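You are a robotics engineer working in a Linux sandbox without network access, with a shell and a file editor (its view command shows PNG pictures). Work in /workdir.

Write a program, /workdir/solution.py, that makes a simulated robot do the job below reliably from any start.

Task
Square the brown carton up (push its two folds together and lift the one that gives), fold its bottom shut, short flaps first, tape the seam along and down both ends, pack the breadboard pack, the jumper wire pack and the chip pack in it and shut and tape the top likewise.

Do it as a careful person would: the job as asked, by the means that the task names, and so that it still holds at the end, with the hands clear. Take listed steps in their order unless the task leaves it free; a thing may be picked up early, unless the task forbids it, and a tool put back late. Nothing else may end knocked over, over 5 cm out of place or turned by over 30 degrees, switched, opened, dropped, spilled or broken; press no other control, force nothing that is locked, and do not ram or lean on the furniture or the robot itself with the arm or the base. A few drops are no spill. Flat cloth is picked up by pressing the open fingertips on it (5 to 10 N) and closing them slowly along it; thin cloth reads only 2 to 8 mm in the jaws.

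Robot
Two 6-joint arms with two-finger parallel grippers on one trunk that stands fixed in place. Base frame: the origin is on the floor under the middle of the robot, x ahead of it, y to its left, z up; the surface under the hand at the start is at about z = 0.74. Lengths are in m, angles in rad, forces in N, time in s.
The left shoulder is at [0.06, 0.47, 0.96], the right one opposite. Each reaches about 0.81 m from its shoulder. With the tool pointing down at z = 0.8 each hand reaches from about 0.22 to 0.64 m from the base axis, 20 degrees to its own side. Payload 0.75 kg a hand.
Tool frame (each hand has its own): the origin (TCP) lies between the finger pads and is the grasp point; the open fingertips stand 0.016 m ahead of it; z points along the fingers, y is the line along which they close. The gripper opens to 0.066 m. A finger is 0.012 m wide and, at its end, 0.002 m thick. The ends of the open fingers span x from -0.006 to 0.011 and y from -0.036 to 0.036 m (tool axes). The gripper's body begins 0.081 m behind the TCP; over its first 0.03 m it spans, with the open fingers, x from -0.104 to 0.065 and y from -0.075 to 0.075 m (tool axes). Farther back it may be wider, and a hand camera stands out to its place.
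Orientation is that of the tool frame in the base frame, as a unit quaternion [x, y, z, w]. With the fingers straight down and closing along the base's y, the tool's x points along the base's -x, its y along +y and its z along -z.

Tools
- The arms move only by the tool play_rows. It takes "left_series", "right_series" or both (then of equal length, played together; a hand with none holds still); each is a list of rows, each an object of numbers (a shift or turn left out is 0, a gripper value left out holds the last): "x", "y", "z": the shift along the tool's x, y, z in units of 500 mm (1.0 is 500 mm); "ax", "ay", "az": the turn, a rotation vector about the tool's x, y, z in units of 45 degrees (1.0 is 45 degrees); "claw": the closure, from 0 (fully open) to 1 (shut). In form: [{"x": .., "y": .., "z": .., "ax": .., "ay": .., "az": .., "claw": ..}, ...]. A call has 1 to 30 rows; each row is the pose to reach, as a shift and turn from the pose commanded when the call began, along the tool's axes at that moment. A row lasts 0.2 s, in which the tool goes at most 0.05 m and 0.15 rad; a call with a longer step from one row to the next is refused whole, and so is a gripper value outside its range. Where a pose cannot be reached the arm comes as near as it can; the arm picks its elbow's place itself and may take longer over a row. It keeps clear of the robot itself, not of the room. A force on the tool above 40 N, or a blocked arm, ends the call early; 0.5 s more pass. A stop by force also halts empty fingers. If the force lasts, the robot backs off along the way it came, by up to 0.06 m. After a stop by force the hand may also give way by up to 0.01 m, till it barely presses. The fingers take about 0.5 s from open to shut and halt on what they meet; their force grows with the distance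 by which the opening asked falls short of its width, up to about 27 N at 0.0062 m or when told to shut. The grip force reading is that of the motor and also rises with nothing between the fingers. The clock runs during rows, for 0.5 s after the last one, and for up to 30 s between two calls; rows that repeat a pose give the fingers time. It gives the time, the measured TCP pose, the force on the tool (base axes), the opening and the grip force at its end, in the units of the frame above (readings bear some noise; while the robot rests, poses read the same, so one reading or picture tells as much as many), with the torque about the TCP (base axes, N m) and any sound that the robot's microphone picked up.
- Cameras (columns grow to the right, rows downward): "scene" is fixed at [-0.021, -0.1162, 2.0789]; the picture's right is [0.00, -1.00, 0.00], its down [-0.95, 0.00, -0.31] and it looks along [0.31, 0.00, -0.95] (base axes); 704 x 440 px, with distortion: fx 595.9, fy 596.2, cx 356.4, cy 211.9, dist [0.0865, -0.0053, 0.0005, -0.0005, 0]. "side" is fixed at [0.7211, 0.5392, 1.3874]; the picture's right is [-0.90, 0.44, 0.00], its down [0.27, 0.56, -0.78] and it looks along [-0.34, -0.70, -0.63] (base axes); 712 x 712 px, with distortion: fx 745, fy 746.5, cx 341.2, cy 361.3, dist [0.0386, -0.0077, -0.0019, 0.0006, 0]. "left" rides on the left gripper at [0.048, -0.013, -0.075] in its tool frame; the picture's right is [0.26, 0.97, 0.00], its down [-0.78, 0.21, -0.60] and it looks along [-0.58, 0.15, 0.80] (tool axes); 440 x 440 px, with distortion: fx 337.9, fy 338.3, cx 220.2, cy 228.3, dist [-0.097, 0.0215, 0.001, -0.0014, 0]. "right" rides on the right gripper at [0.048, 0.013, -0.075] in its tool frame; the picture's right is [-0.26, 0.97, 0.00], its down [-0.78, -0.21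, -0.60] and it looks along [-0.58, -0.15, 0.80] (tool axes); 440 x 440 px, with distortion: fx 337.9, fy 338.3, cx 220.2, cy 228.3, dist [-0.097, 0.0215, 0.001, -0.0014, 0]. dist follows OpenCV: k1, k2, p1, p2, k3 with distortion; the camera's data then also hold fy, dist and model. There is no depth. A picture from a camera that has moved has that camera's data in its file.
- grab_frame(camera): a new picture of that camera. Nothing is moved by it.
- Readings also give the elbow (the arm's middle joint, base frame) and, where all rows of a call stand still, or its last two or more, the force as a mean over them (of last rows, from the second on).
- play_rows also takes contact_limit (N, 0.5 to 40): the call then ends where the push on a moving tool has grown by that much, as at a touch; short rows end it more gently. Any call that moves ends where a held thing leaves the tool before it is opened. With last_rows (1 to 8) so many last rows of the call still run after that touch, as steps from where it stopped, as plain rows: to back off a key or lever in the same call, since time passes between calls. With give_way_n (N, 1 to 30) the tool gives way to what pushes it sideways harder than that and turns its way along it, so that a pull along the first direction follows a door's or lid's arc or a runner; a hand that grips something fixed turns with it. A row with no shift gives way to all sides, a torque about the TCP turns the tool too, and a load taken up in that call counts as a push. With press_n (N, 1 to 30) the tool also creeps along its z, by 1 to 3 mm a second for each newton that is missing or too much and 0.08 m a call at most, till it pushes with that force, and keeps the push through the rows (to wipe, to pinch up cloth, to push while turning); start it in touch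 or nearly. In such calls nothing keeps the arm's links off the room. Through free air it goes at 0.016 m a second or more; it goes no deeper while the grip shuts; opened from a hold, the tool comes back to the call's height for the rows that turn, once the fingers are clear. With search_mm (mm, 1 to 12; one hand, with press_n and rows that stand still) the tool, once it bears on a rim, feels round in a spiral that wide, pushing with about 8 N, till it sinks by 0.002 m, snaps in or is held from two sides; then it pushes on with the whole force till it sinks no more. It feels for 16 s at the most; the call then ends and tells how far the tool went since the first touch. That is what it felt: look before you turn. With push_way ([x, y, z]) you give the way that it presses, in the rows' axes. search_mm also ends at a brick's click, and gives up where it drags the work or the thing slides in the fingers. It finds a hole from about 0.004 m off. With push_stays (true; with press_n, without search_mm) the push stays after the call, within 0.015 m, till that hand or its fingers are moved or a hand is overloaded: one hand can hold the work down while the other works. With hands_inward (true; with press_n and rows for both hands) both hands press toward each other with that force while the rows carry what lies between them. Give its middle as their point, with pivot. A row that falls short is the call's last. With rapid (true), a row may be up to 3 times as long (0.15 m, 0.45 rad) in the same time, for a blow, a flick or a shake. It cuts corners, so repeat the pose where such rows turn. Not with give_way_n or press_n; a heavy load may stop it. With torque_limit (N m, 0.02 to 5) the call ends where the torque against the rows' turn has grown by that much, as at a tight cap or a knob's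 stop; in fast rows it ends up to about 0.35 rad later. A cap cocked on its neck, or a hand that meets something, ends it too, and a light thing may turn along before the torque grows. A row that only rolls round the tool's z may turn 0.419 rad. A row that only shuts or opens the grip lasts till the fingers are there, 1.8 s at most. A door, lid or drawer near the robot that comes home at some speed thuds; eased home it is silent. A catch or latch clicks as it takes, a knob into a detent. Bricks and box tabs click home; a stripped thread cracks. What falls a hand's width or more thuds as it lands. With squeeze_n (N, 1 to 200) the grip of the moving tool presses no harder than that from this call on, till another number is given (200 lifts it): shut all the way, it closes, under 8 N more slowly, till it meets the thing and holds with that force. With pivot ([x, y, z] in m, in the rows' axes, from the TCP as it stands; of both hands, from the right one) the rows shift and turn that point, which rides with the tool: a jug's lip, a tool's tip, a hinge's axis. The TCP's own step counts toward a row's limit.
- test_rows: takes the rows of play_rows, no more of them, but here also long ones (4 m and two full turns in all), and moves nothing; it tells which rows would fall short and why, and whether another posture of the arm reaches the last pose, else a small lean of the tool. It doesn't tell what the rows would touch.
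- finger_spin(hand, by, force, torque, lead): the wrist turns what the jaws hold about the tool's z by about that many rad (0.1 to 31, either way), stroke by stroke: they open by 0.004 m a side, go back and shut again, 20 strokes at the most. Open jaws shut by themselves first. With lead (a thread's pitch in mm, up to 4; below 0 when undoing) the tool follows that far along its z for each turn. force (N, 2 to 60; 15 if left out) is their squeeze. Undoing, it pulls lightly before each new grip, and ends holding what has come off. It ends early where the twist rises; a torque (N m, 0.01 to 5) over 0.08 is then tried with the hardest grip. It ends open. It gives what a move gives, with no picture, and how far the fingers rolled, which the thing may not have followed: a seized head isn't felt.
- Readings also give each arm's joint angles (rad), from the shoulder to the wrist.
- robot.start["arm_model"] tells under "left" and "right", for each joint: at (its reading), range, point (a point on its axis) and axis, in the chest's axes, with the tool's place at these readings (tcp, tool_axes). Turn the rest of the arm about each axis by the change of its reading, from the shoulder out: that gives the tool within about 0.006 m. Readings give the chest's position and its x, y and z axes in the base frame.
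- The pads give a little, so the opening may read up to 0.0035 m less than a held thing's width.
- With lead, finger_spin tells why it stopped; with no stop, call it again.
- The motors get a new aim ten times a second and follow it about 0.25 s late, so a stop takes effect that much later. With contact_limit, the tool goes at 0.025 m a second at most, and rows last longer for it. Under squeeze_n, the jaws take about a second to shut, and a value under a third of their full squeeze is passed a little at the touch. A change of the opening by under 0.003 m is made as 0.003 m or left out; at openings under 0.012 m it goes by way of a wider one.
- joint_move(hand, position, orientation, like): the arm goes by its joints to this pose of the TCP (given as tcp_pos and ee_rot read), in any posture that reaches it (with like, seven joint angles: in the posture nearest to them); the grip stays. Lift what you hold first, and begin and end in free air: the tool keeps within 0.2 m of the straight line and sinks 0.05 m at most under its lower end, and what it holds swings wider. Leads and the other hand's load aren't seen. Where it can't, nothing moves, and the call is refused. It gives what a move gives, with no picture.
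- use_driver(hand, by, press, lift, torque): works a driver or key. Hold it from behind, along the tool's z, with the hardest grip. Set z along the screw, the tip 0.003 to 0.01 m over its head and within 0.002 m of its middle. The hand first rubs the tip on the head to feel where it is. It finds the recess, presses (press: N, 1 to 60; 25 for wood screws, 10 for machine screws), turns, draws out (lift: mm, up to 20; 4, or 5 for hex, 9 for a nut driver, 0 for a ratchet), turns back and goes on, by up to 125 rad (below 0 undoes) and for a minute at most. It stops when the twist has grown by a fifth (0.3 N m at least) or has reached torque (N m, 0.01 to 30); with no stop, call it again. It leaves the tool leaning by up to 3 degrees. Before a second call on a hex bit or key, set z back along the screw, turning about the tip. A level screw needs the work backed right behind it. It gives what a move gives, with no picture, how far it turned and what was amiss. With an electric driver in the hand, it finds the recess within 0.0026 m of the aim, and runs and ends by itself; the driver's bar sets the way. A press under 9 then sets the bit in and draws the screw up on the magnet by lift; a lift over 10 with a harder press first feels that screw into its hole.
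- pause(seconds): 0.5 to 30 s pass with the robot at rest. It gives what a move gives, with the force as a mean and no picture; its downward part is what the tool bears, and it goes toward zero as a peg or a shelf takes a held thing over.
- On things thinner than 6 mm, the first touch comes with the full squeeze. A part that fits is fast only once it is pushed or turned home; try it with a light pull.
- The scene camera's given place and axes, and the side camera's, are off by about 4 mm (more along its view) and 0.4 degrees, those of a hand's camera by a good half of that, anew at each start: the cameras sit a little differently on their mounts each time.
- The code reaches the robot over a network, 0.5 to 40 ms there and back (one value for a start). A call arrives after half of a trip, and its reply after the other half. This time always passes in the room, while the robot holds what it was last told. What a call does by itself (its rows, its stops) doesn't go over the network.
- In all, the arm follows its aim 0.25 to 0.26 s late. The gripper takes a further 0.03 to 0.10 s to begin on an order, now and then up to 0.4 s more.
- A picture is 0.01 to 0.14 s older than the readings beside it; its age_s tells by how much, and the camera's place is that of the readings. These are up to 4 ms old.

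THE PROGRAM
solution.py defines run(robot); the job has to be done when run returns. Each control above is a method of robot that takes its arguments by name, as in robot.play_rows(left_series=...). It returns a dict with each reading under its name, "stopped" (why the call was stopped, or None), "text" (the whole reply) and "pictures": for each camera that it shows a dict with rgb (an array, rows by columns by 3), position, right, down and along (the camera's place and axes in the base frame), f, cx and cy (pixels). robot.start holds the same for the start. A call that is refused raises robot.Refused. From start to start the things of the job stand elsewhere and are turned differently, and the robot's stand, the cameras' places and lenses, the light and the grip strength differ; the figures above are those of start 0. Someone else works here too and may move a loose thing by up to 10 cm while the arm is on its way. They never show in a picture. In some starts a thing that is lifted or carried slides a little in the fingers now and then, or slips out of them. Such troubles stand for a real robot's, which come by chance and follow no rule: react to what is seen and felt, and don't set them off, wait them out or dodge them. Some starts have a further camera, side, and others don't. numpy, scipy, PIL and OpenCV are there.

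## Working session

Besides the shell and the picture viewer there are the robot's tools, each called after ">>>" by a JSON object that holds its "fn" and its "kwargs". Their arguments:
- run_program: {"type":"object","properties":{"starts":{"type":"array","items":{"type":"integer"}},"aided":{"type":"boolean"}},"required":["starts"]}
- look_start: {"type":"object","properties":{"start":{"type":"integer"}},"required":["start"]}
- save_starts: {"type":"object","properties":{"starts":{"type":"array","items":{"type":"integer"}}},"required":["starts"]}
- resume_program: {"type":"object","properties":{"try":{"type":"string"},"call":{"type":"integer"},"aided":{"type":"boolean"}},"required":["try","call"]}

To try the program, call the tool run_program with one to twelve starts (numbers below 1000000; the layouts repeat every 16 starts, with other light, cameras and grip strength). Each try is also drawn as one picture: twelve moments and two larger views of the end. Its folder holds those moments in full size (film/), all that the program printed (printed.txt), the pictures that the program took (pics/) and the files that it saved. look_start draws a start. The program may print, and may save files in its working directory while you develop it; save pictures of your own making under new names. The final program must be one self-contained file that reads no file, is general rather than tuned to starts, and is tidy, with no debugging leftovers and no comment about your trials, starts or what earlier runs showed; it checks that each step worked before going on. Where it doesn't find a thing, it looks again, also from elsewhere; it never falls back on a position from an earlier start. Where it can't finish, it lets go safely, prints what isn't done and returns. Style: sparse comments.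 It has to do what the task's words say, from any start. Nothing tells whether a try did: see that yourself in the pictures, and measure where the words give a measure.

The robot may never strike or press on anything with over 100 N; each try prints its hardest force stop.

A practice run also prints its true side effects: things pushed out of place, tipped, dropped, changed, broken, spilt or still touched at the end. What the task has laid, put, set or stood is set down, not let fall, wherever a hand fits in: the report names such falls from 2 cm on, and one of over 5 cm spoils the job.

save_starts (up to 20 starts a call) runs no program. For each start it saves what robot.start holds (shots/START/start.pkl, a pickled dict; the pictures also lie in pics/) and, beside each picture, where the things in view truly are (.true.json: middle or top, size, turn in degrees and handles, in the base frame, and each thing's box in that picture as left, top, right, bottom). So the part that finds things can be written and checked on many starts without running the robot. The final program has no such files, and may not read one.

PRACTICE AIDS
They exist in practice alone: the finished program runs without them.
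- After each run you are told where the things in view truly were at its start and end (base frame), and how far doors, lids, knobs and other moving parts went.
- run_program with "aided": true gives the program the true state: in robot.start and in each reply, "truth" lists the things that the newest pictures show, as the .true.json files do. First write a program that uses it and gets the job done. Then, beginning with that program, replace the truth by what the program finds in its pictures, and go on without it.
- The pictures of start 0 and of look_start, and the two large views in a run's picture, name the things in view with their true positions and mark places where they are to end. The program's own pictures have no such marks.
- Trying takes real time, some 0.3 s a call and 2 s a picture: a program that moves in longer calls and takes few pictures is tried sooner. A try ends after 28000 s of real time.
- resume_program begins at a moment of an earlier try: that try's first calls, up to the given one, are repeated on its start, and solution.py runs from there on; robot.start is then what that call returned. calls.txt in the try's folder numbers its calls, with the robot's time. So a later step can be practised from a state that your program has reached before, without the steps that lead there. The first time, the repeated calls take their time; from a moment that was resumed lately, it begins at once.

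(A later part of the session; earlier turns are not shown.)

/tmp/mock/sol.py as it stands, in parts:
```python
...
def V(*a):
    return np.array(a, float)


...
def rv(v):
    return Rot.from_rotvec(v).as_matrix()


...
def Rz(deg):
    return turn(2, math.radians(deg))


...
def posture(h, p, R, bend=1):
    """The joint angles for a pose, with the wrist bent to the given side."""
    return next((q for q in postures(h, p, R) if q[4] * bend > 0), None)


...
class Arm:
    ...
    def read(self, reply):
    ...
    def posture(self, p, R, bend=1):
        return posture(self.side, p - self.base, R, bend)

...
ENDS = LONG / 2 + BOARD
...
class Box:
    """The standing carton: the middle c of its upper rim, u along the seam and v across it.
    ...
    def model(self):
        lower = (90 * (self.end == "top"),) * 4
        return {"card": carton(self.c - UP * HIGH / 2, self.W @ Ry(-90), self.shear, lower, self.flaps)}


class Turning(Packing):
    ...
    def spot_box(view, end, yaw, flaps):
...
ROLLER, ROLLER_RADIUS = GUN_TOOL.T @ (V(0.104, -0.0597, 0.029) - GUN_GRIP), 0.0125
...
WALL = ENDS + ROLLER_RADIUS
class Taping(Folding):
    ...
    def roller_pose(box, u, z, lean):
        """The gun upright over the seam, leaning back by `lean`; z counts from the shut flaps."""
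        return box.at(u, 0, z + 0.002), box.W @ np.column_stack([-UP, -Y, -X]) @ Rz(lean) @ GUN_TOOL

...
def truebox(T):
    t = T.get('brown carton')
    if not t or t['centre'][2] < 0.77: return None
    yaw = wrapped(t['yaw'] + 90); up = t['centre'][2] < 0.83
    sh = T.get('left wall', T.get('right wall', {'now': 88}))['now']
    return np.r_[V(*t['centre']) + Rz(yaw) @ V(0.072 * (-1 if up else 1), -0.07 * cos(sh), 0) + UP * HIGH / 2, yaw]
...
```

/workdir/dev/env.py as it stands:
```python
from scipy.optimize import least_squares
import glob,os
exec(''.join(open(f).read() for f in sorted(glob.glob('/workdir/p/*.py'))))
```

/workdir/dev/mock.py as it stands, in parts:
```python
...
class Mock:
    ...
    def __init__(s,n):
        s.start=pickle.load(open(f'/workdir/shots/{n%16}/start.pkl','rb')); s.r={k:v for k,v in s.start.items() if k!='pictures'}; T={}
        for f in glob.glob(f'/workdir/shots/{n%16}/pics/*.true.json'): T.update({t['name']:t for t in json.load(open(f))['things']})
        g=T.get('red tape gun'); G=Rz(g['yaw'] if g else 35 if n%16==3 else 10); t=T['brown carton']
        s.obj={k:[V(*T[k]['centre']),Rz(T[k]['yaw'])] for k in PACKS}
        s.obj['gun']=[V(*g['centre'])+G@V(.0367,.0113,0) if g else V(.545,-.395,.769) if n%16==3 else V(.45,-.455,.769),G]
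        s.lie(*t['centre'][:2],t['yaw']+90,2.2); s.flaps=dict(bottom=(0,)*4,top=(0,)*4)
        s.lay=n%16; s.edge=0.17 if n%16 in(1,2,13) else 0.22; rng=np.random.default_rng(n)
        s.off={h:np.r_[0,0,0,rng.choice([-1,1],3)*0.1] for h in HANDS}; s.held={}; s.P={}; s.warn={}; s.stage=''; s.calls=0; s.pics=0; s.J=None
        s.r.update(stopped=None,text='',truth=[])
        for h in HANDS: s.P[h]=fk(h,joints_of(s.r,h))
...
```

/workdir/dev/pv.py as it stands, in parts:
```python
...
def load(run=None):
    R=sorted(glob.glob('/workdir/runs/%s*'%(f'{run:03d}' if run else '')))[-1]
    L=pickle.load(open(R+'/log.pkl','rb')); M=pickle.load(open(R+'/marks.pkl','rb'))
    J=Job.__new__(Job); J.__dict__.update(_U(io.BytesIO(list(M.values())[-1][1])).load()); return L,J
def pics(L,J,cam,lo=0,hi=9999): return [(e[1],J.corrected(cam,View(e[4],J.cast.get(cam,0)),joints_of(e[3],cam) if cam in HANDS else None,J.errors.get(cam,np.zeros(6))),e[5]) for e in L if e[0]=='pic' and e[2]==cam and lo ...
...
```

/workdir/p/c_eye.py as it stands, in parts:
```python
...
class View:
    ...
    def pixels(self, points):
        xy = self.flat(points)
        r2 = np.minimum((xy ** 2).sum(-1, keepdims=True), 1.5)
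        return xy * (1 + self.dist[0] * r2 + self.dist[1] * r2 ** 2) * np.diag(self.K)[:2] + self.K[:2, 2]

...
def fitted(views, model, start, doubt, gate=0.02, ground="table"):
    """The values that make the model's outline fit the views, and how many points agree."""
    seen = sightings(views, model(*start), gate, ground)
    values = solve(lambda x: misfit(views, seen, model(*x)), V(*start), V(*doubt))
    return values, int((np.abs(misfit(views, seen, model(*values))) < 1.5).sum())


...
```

View /workdir/runs/063_start7/film.png

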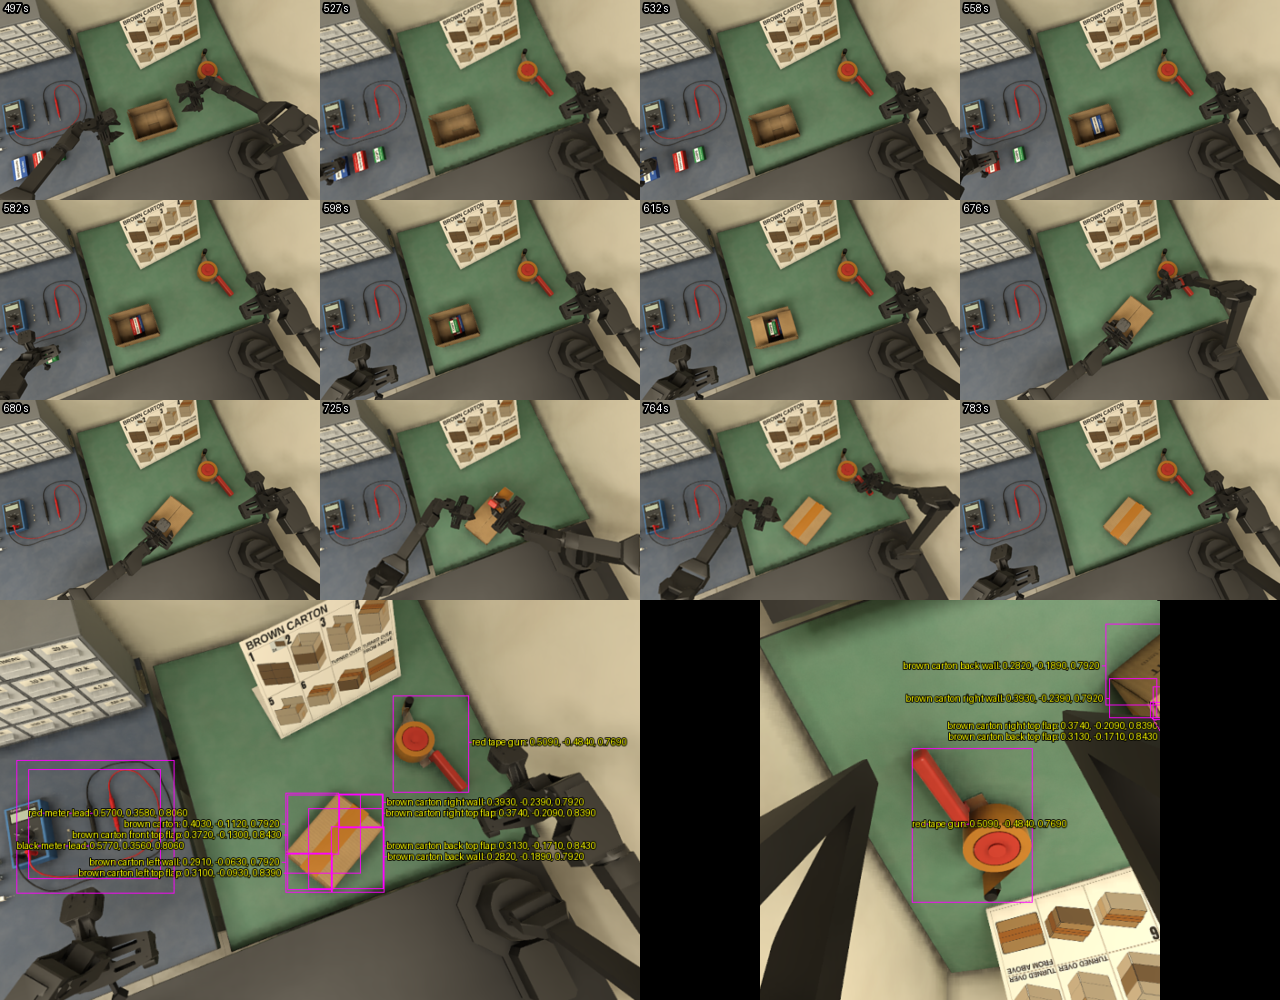

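View /workdir/v/m.png

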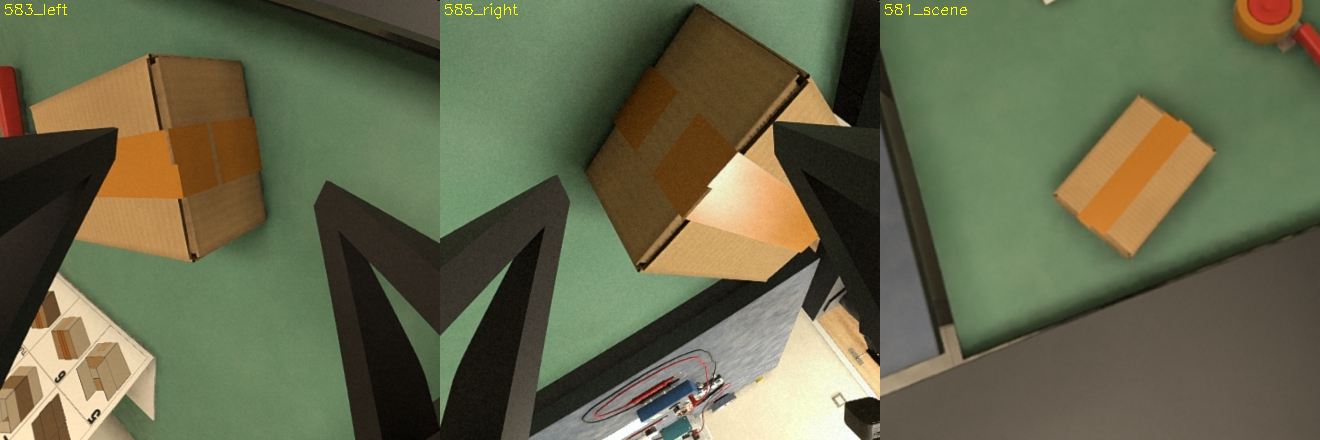

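```bash
cd /workdir; cat > /tmp/t.py <<'E'
exec(open('/workdir/dev/pv.py').read())
out=[]
for run,end in ((63,'top'),(57,'bottom')):
    L,J=load(run)
    P={c:pics(L,J,c) for c in ('left','right','scene')}
    nl=P['left'][-1][0]; vs=[P['left'][-1][1],[p for p in P['right'] if p[0]>=nl-6][-1][1],[p for p in P['scene'] if p[0]<nl][-1][1]]
    b=Turning.spot_box(vs[2],end,35,(90,)*4)
    x,ag=fitted(vs,lambda *x:Box(end,*x).model(),(*b.c[:2],b.yaw,b.shear,*b.flaps),(0.01,0.01,3,3,15,15,15,15)); print(x,ag,truebox({t['name'].replace('brown carton ',''):t for t in [p for p in P['scene'] if p[0]<nl][-1][2]}))
    b=Box(end,*x); row=[]
    a,c=np.meshgrid(np.arange(-80,80)/1e3,np.arange(-110,110)/1e3)
    for v,s in zip(vs,(1,-1,0)):
        pts=b.c+(np.dstack([a,a*0+s*ENDS,-c-0.06]) if s else np.dstack([a,c,a*0+0.002]))@b.W.T
        px=v.pixels(pts).astype(np.float32); im=cv2.remap(v.rgb,px,None,cv2.INTER_LINEAR); t=cv2.remap(v.tint,px,None,cv2.INTER_LINEAR)
        row.append(np.clip(im[...,::-1]*1.2,0,255)); print(s,(t[50:160:8,80,1]).round(2) if s else t[10:210:14,80,1].round(2),t[80,35,1].round(2),t[80,125,1].round(2))
    out.append(np.hstack(row))
cv2.imwrite('/workdir/v/m.png',cv2.resize(np.hstack(out),None,fx=1.5,fy=1.5))
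E
python3 /tmp/t.py
```

```text
spot 191
[ 0.3416 -0.1517 30.5861 85.7944 94.5018 90.     91.5506 90.    ] 565 [ 0.3421 -0.1505  0.8425 30.    ]
1 [-1.15 -1.11 -1.22 -1.17 -1.15 -0.62 -1.13 -1.1  -1.18 -1.06 -1.04 -1.07 -1.09 -0.49] -0.52 -0.52
-1 [-1.05 -1.18 -1.19 -1.08 -1.14 -0.74 -0.68 -0.67 -1.4  -1.24 -1.24 -1.25 -1.29 -0.44] -0.68 -0.64
0 [-0.85 -1.06 -1.05 -1.05 -1.04 -1.02 -1.01 -1.01 -0.99 -0.97 -0.96 -0.94 -0.92 -0.9  -0.85] -0.44 -0.45
spot 208
[ 0.3437 -0.1132 36.8034 90.47   87.2994 90.     89.2966 92.4723] 575 [ 0.345  -0.1131  0.9115 36.    ]
1 [-1.23 -1.17 -1.14 -1.11 -1.14 -1.13 -1.11 -0.88 -0.51 -0.49 -0.52 -0.48 -0.49 -0.49] -0.5 -0.5
-1 [-0.67 -1.16 -1.14 -1.16 -1.18 -0.66 -0.61 -0.66 -0.63 -0.7  -0.59 -0.64 -0.7  -0.66] -0.66 -0.64
0 [-0.95 -1.09 -1.07 -1.05 -1.06 -1.04 -1.02 -1.02 -1.02 -0.98 -0.96 -0.95 -0.94 -0.94 -0.86] -0.44 -0.45[ WARN:0@0.903] global loadsave.cpp:1063 imwrite_ Unsupported depth image for selected encoder is fallbacked to CV_8U.
```

View /workdir/v/m.png

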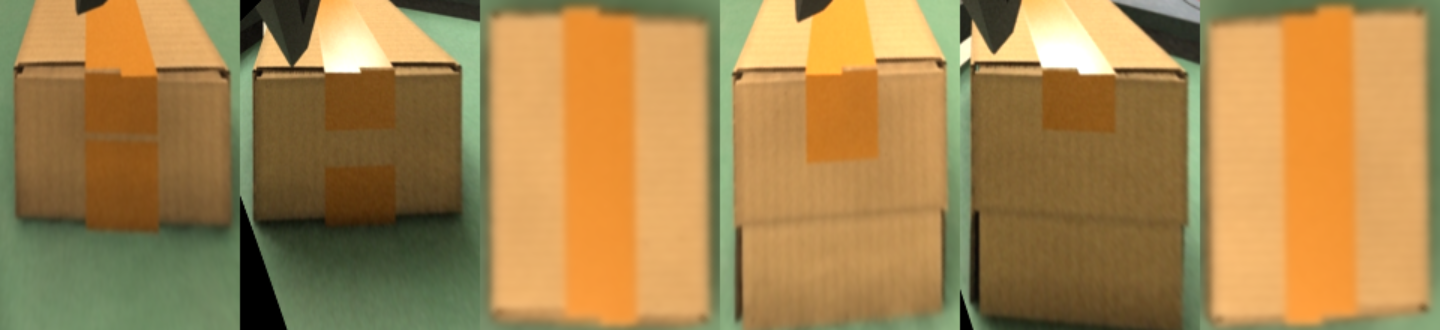

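```bash
cd /workdir && python3 - <<'E'
import cv2,glob
fs=sorted(glob.glob('runs/063_start7/film/*')); print(fs[:3],len(fs))
a=cv2.imread(fs[3]); print(a.shape)
h,w=a.shape[:2]
cv2.imwrite('v/m.png',cv2.resize(a[0:int(h*0.4),int(w*0.35):int(w*0.68)],None,fx=3.5,fy=3.5,interpolation=cv2.INTER_CUBIC))
E
```

```text
['runs/063_start7/film/00_497s.png', 'runs/063_start7/film/01_527s.png', 'runs/063_start7/film/02_532s.png'] 12
(400, 640, 3)
```

View /workdir/v/m.png

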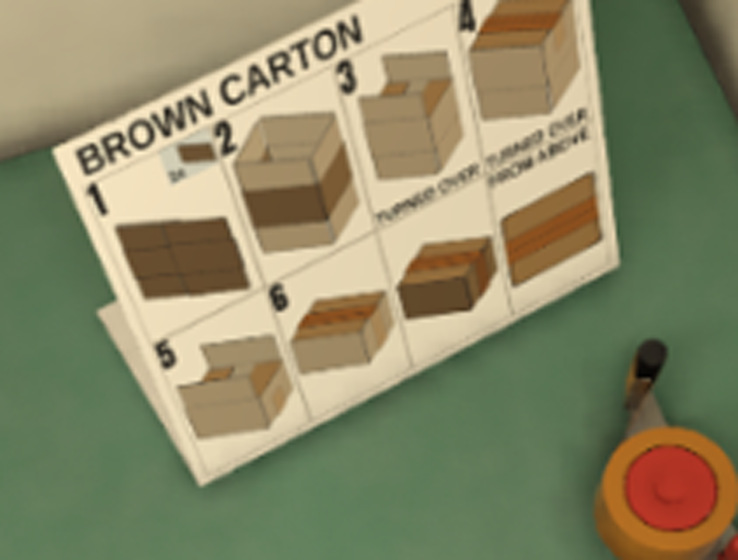

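```bash
cd /workdir && cat > /tmp/t.py <<'E'
exec(open('/workdir/dev/pv.py').read())
L,J=load(63)
P=pics(L,J,'right',476,484); out=[]
for n,v,T in P[:2]:
    g=[t for t in T if t['name']=='red tape gun'][0]; G=Rz(g['yaw']); c=V(*g['centre'])+G@V(.0373,.0095,0)
    a,b=np.meshgrid(np.arange(-20,140,0.25)/1e3,np.arange(60,-100,-0.25)/1e3)
    pts=c+np.dstack([a,b,a*0+(0.028 if not out else 0.0)])@G.T
    im=np.clip(cv2.remap(v.rgb,v.pixels(pts).astype(np.float32),None,cv2.INTER_CUBIC)[...,::-1]*1.4,0,255).astype(np.uint8).copy()
    for k in range(0,640,80): cv2.line(im,(k,0),(k,10),(255,255,255)); cv2.line(im,(0,k),(10,k),(255,255,255))
    cv2.circle(im,(int((104+20)*4),int((60+59.7)*4)),50,(0,255,255)); cv2.circle(im,(80,240),220,(0,255,255)); out.append(im); print(n,G.T@(v.p-c))
cv2.imwrite('/workdir/v/m.png',np.hstack(out))
E
python3 /tmp/t.py
```

```text
479 [-0.1175  0.0596  0.2538]
483 [-0.1672 -0.0189  0.0679]
```

View /workdir/v/m.png

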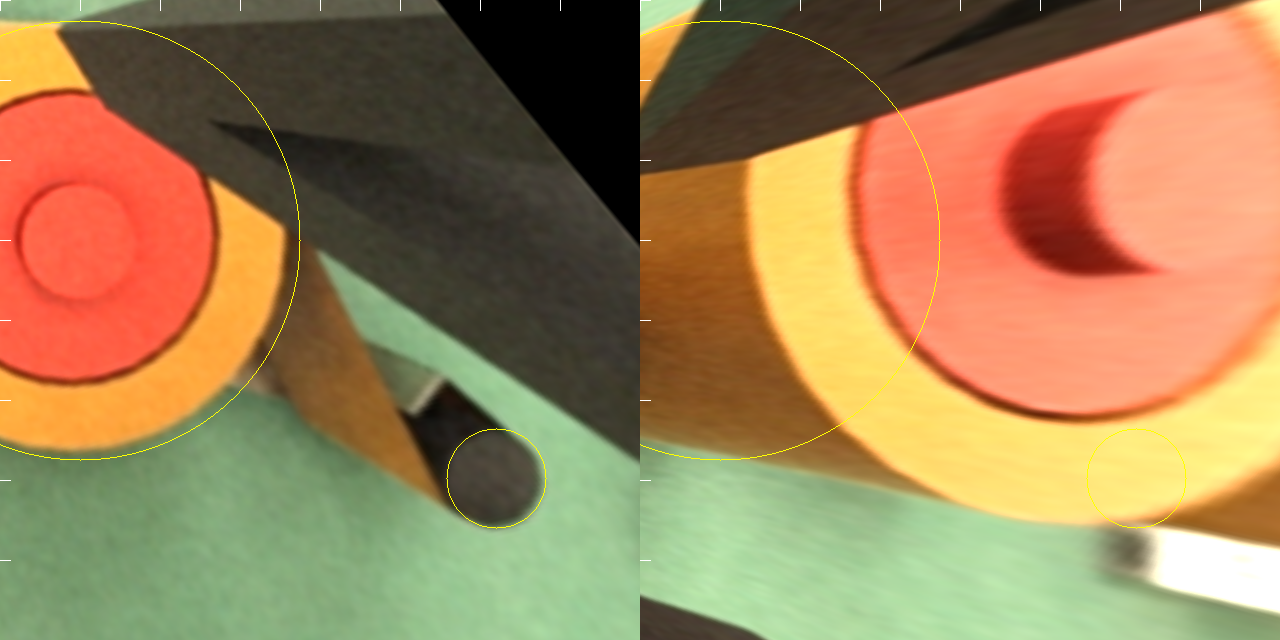

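```bash
cd /workdir && cat > /tmp/t.py <<'E'
exec(open('/workdir/dev/env.py').read())
def q(box,u,z,lean):
    at,R=Taping.roller_pose(box,u,z,lean); return posture('right',at-R@ROLLER,R)
for end in ('bottom','top'):
  for x,y,yaw in [(0.34,-0.16,32),(0.34,-0.12,36),(0.34,-0.16,25),(0.34,-0.16,40),(0.34,-0.12,25),(0.34,-0.12,45),(0.31,-0.12,35)]:
    b=Box(end,x,y,yaw); print(end,x,y,yaw,*[None if (a:=q(b,*p)) is None else np.round(a[2:],2) for p in ((-WALL,-0.037,13),(-WALL,-0.048,8),(WALL,-0.04,70),(WALL,-0.05,70))])
E
python3 /tmp/t.py
```

```text
bottom 0.34 -0.16 32 [ 2.16 -0.57  0.48 -2.71] [ 2.19 -0.31  0.39 -2.94] [ 0.88 -1.32  1.69 -2.57] [ 0.89 -1.32  1.69 -2.55]
bottom 0.34 -0.12 36 [ 2.06 -0.58  0.47 -2.7 ] [ 2.09 -0.33  0.39 -2.91] [ 0.68 -1.34  1.67 -2.68] [ 0.69 -1.34  1.67 -2.66]
bottom 0.34 -0.16 25 [ 2.17 -0.78  0.61 -2.41] [ 2.22 -0.62  0.49 -2.53] None None
bottom 0.34 -0.16 40 [ 2.13 -0.2   0.39  3.1 ] [2.14 0.16 0.37 2.77] [ 1.23 -1.33  1.59 -2.42] [ 1.24 -1.33  1.58 -2.4 ]
bottom 0.34 -0.12 25 [ 2.08 -0.85  0.68 -2.29] [ 2.14 -0.76  0.55 -2.34] None None
bottom 0.34 -0.12 45 [ 2.02 -0.16  0.39  3.05] [2.03 0.18 0.37 2.75] [ 1.17 -1.35  1.54 -2.46] [ 1.17 -1.35  1.54 -2.44]
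bottom 0.31 -0.12 35 [ 2.13 -0.7   0.54 -2.53] [ 2.17 -0.5   0.43 -2.69] [ 0.51 -1.34  1.75 -2.75] [ 0.53 -1.34  1.74 -2.72]
top 0.34 -0.16 32 [ 2.32 -1.04  0.3  -2.21] [ 2.34 -0.8   0.16 -2.43] [ 0.9  -1.3   1.66 -2.44] [ 0.9  -1.3   1.65 -2.43]
top 0.34 -0.12 36 [ 2.22 -1.03  0.3  -2.22] [ 2.24 -0.82  0.17 -2.41] [ 0.71 -1.33  1.64 -2.55] [ 0.7  -1.33  1.64 -2.54]
top 0.34 -0.16 25 [ 2.33 -1.14  0.46 -1.99] [ 2.38 -1.11  0.31 -2.  ] None None
top 0.34 -0.16 40 [ 2.29 -0.53  0.15 -2.85] [2.29 0.5  0.12 2.43] [ 1.25 -1.33  1.55 -2.29] [ 1.25 -1.33  1.55 -2.27]
top 0.34 -0.12 25 [ 2.24 -1.16  0.54 -1.91] [ 2.29 -1.17  0.4  -1.88] None None
top 0.34 -0.12 45 [ 2.18 -0.42  0.15 -2.96] [2.18 0.5  0.13 2.42] [ 1.18 -1.36  1.51 -2.33] [ 1.18 -1.36  1.51 -2.31]
top 0.31 -0.12 35 [ 2.29 -1.11  0.38 -2.08] [ 2.32 -1.03  0.24 -2.14] [ 0.55 -1.32  1.72 -2.61] [ 0.54 -1.32  1.71 -2.6 ]
```

```bash
cd /workdir && cat > /tmp/t.py <<'E'
exec(open('/workdir/dev/env.py').read())
def q(box,u,z,lean,phi=0):
    at,R=Taping.roller_pose(box,u,z,lean); R=rv(box.u*math.radians(phi))@R; return posture('right',at-R@ROLLER,R)
for end in ('bottom','top'):
  for x,y,yaw in [(0.34,-0.16,30),(0.34,-0.16,33),(0.34,-0.14,33),(0.36,-0.16,33),(0.34,-0.18,28)]:
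    b=Box(end,x,y,yaw); print(end,x,y,yaw,*[None if (a:=q(b,*p)) is None else np.round(a[2:],2) for p in ((-WALL,-0.046,10),(-WALL,-0.046,10,6),(-WALL,-0.046,10,-6),(WALL,-0.048,70))])
E
python3 /tmp/t.py; python3 - <<'E'
import pickle,glob,io
exec(open('/workdir/dev/pv.py').read())
for r in (51,52,53):
    try: L,J=load(r); print(r,J.right.offsets.round(2),J.left.offsets.round(2))
    except Exception as e: print(r,e)
E
```

```text
bottom 0.34 -0.16 30 [ 2.19 -0.52  0.44 -2.71] [ 2.05 -0.37  0.57 -2.88] [ 2.32 -0.8   0.34 -2.42] [ 0.77 -1.32  1.72 -2.61]
bottom 0.34 -0.16 33 [ 2.18 -0.38  0.41 -2.89] [ 2.04 -0.28  0.54 -3.01] [ 2.31 -0.61  0.28 -2.65] [ 0.94 -1.32  1.67 -2.53]
bottom 0.34 -0.14 33 [ 2.14 -0.49  0.43 -2.75] [ 2.   -0.35  0.56 -2.91] [ 2.28 -0.78  0.31 -2.46] [ 0.73 -1.33  1.69 -2.63]
bottom 0.36 -0.16 33 [ 2.13 -0.31  0.39 -2.99] [ 1.98 -0.22  0.53 -3.08] [ 2.27 -0.5   0.24 -2.79] [ 0.96 -1.33  1.64 -2.53]
bottom 0.34 -0.18 28 [ 2.23 -0.5   0.45 -2.74] [ 2.09 -0.36  0.57 -2.89] [ 2.36 -0.76  0.35 -2.47] [ 0.87 -1.31  1.72 -2.55]
top 0.34 -0.16 30 [ 2.35 -1.05  0.25 -2.16] [ 2.21 -0.61  0.35 -2.61] [ 2.48 -1.74  0.25 -1.45] [ 0.78 -1.3   1.68 -2.48]
top 0.34 -0.16 33 [ 2.34 -0.91  0.19 -2.35] [ 2.2  -0.48  0.31 -2.79] [ 2.47 -1.89  0.17 -1.35] [ 0.95 -1.3   1.64 -2.41]
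top 0.34 -0.14 33 [ 2.3  -1.02  0.23 -2.2 ] [ 2.16 -0.57  0.34 -2.66] [ 2.43 -1.79  0.22 -1.41] [ 0.74 -1.31  1.66 -2.51]
top 0.36 -0.16 33 [ 2.28 -0.79  0.16 -2.49] [ 2.14 -0.39  0.3  -2.9 ] [ 2.42 -2.06  0.13 -1.21] [ 0.97 -1.32  1.61 -2.41]
top 0.34 -0.18 28 [ 2.39 -1.03  0.25 -2.19] [ 2.26 -0.6   0.34 -2.63] [ 2.53 -1.71  0.24 -1.48] [ 0.88 -1.29  1.69 -2.43]
51 'Job' object has no attribute 'right'
52 'Job' object has no attribute 'right'
53 [ 0.01 -0.   -0.   -0.02 -0.02  0.  ] [-0.    0.01 -0.01  0.    0.07  0.04]
```

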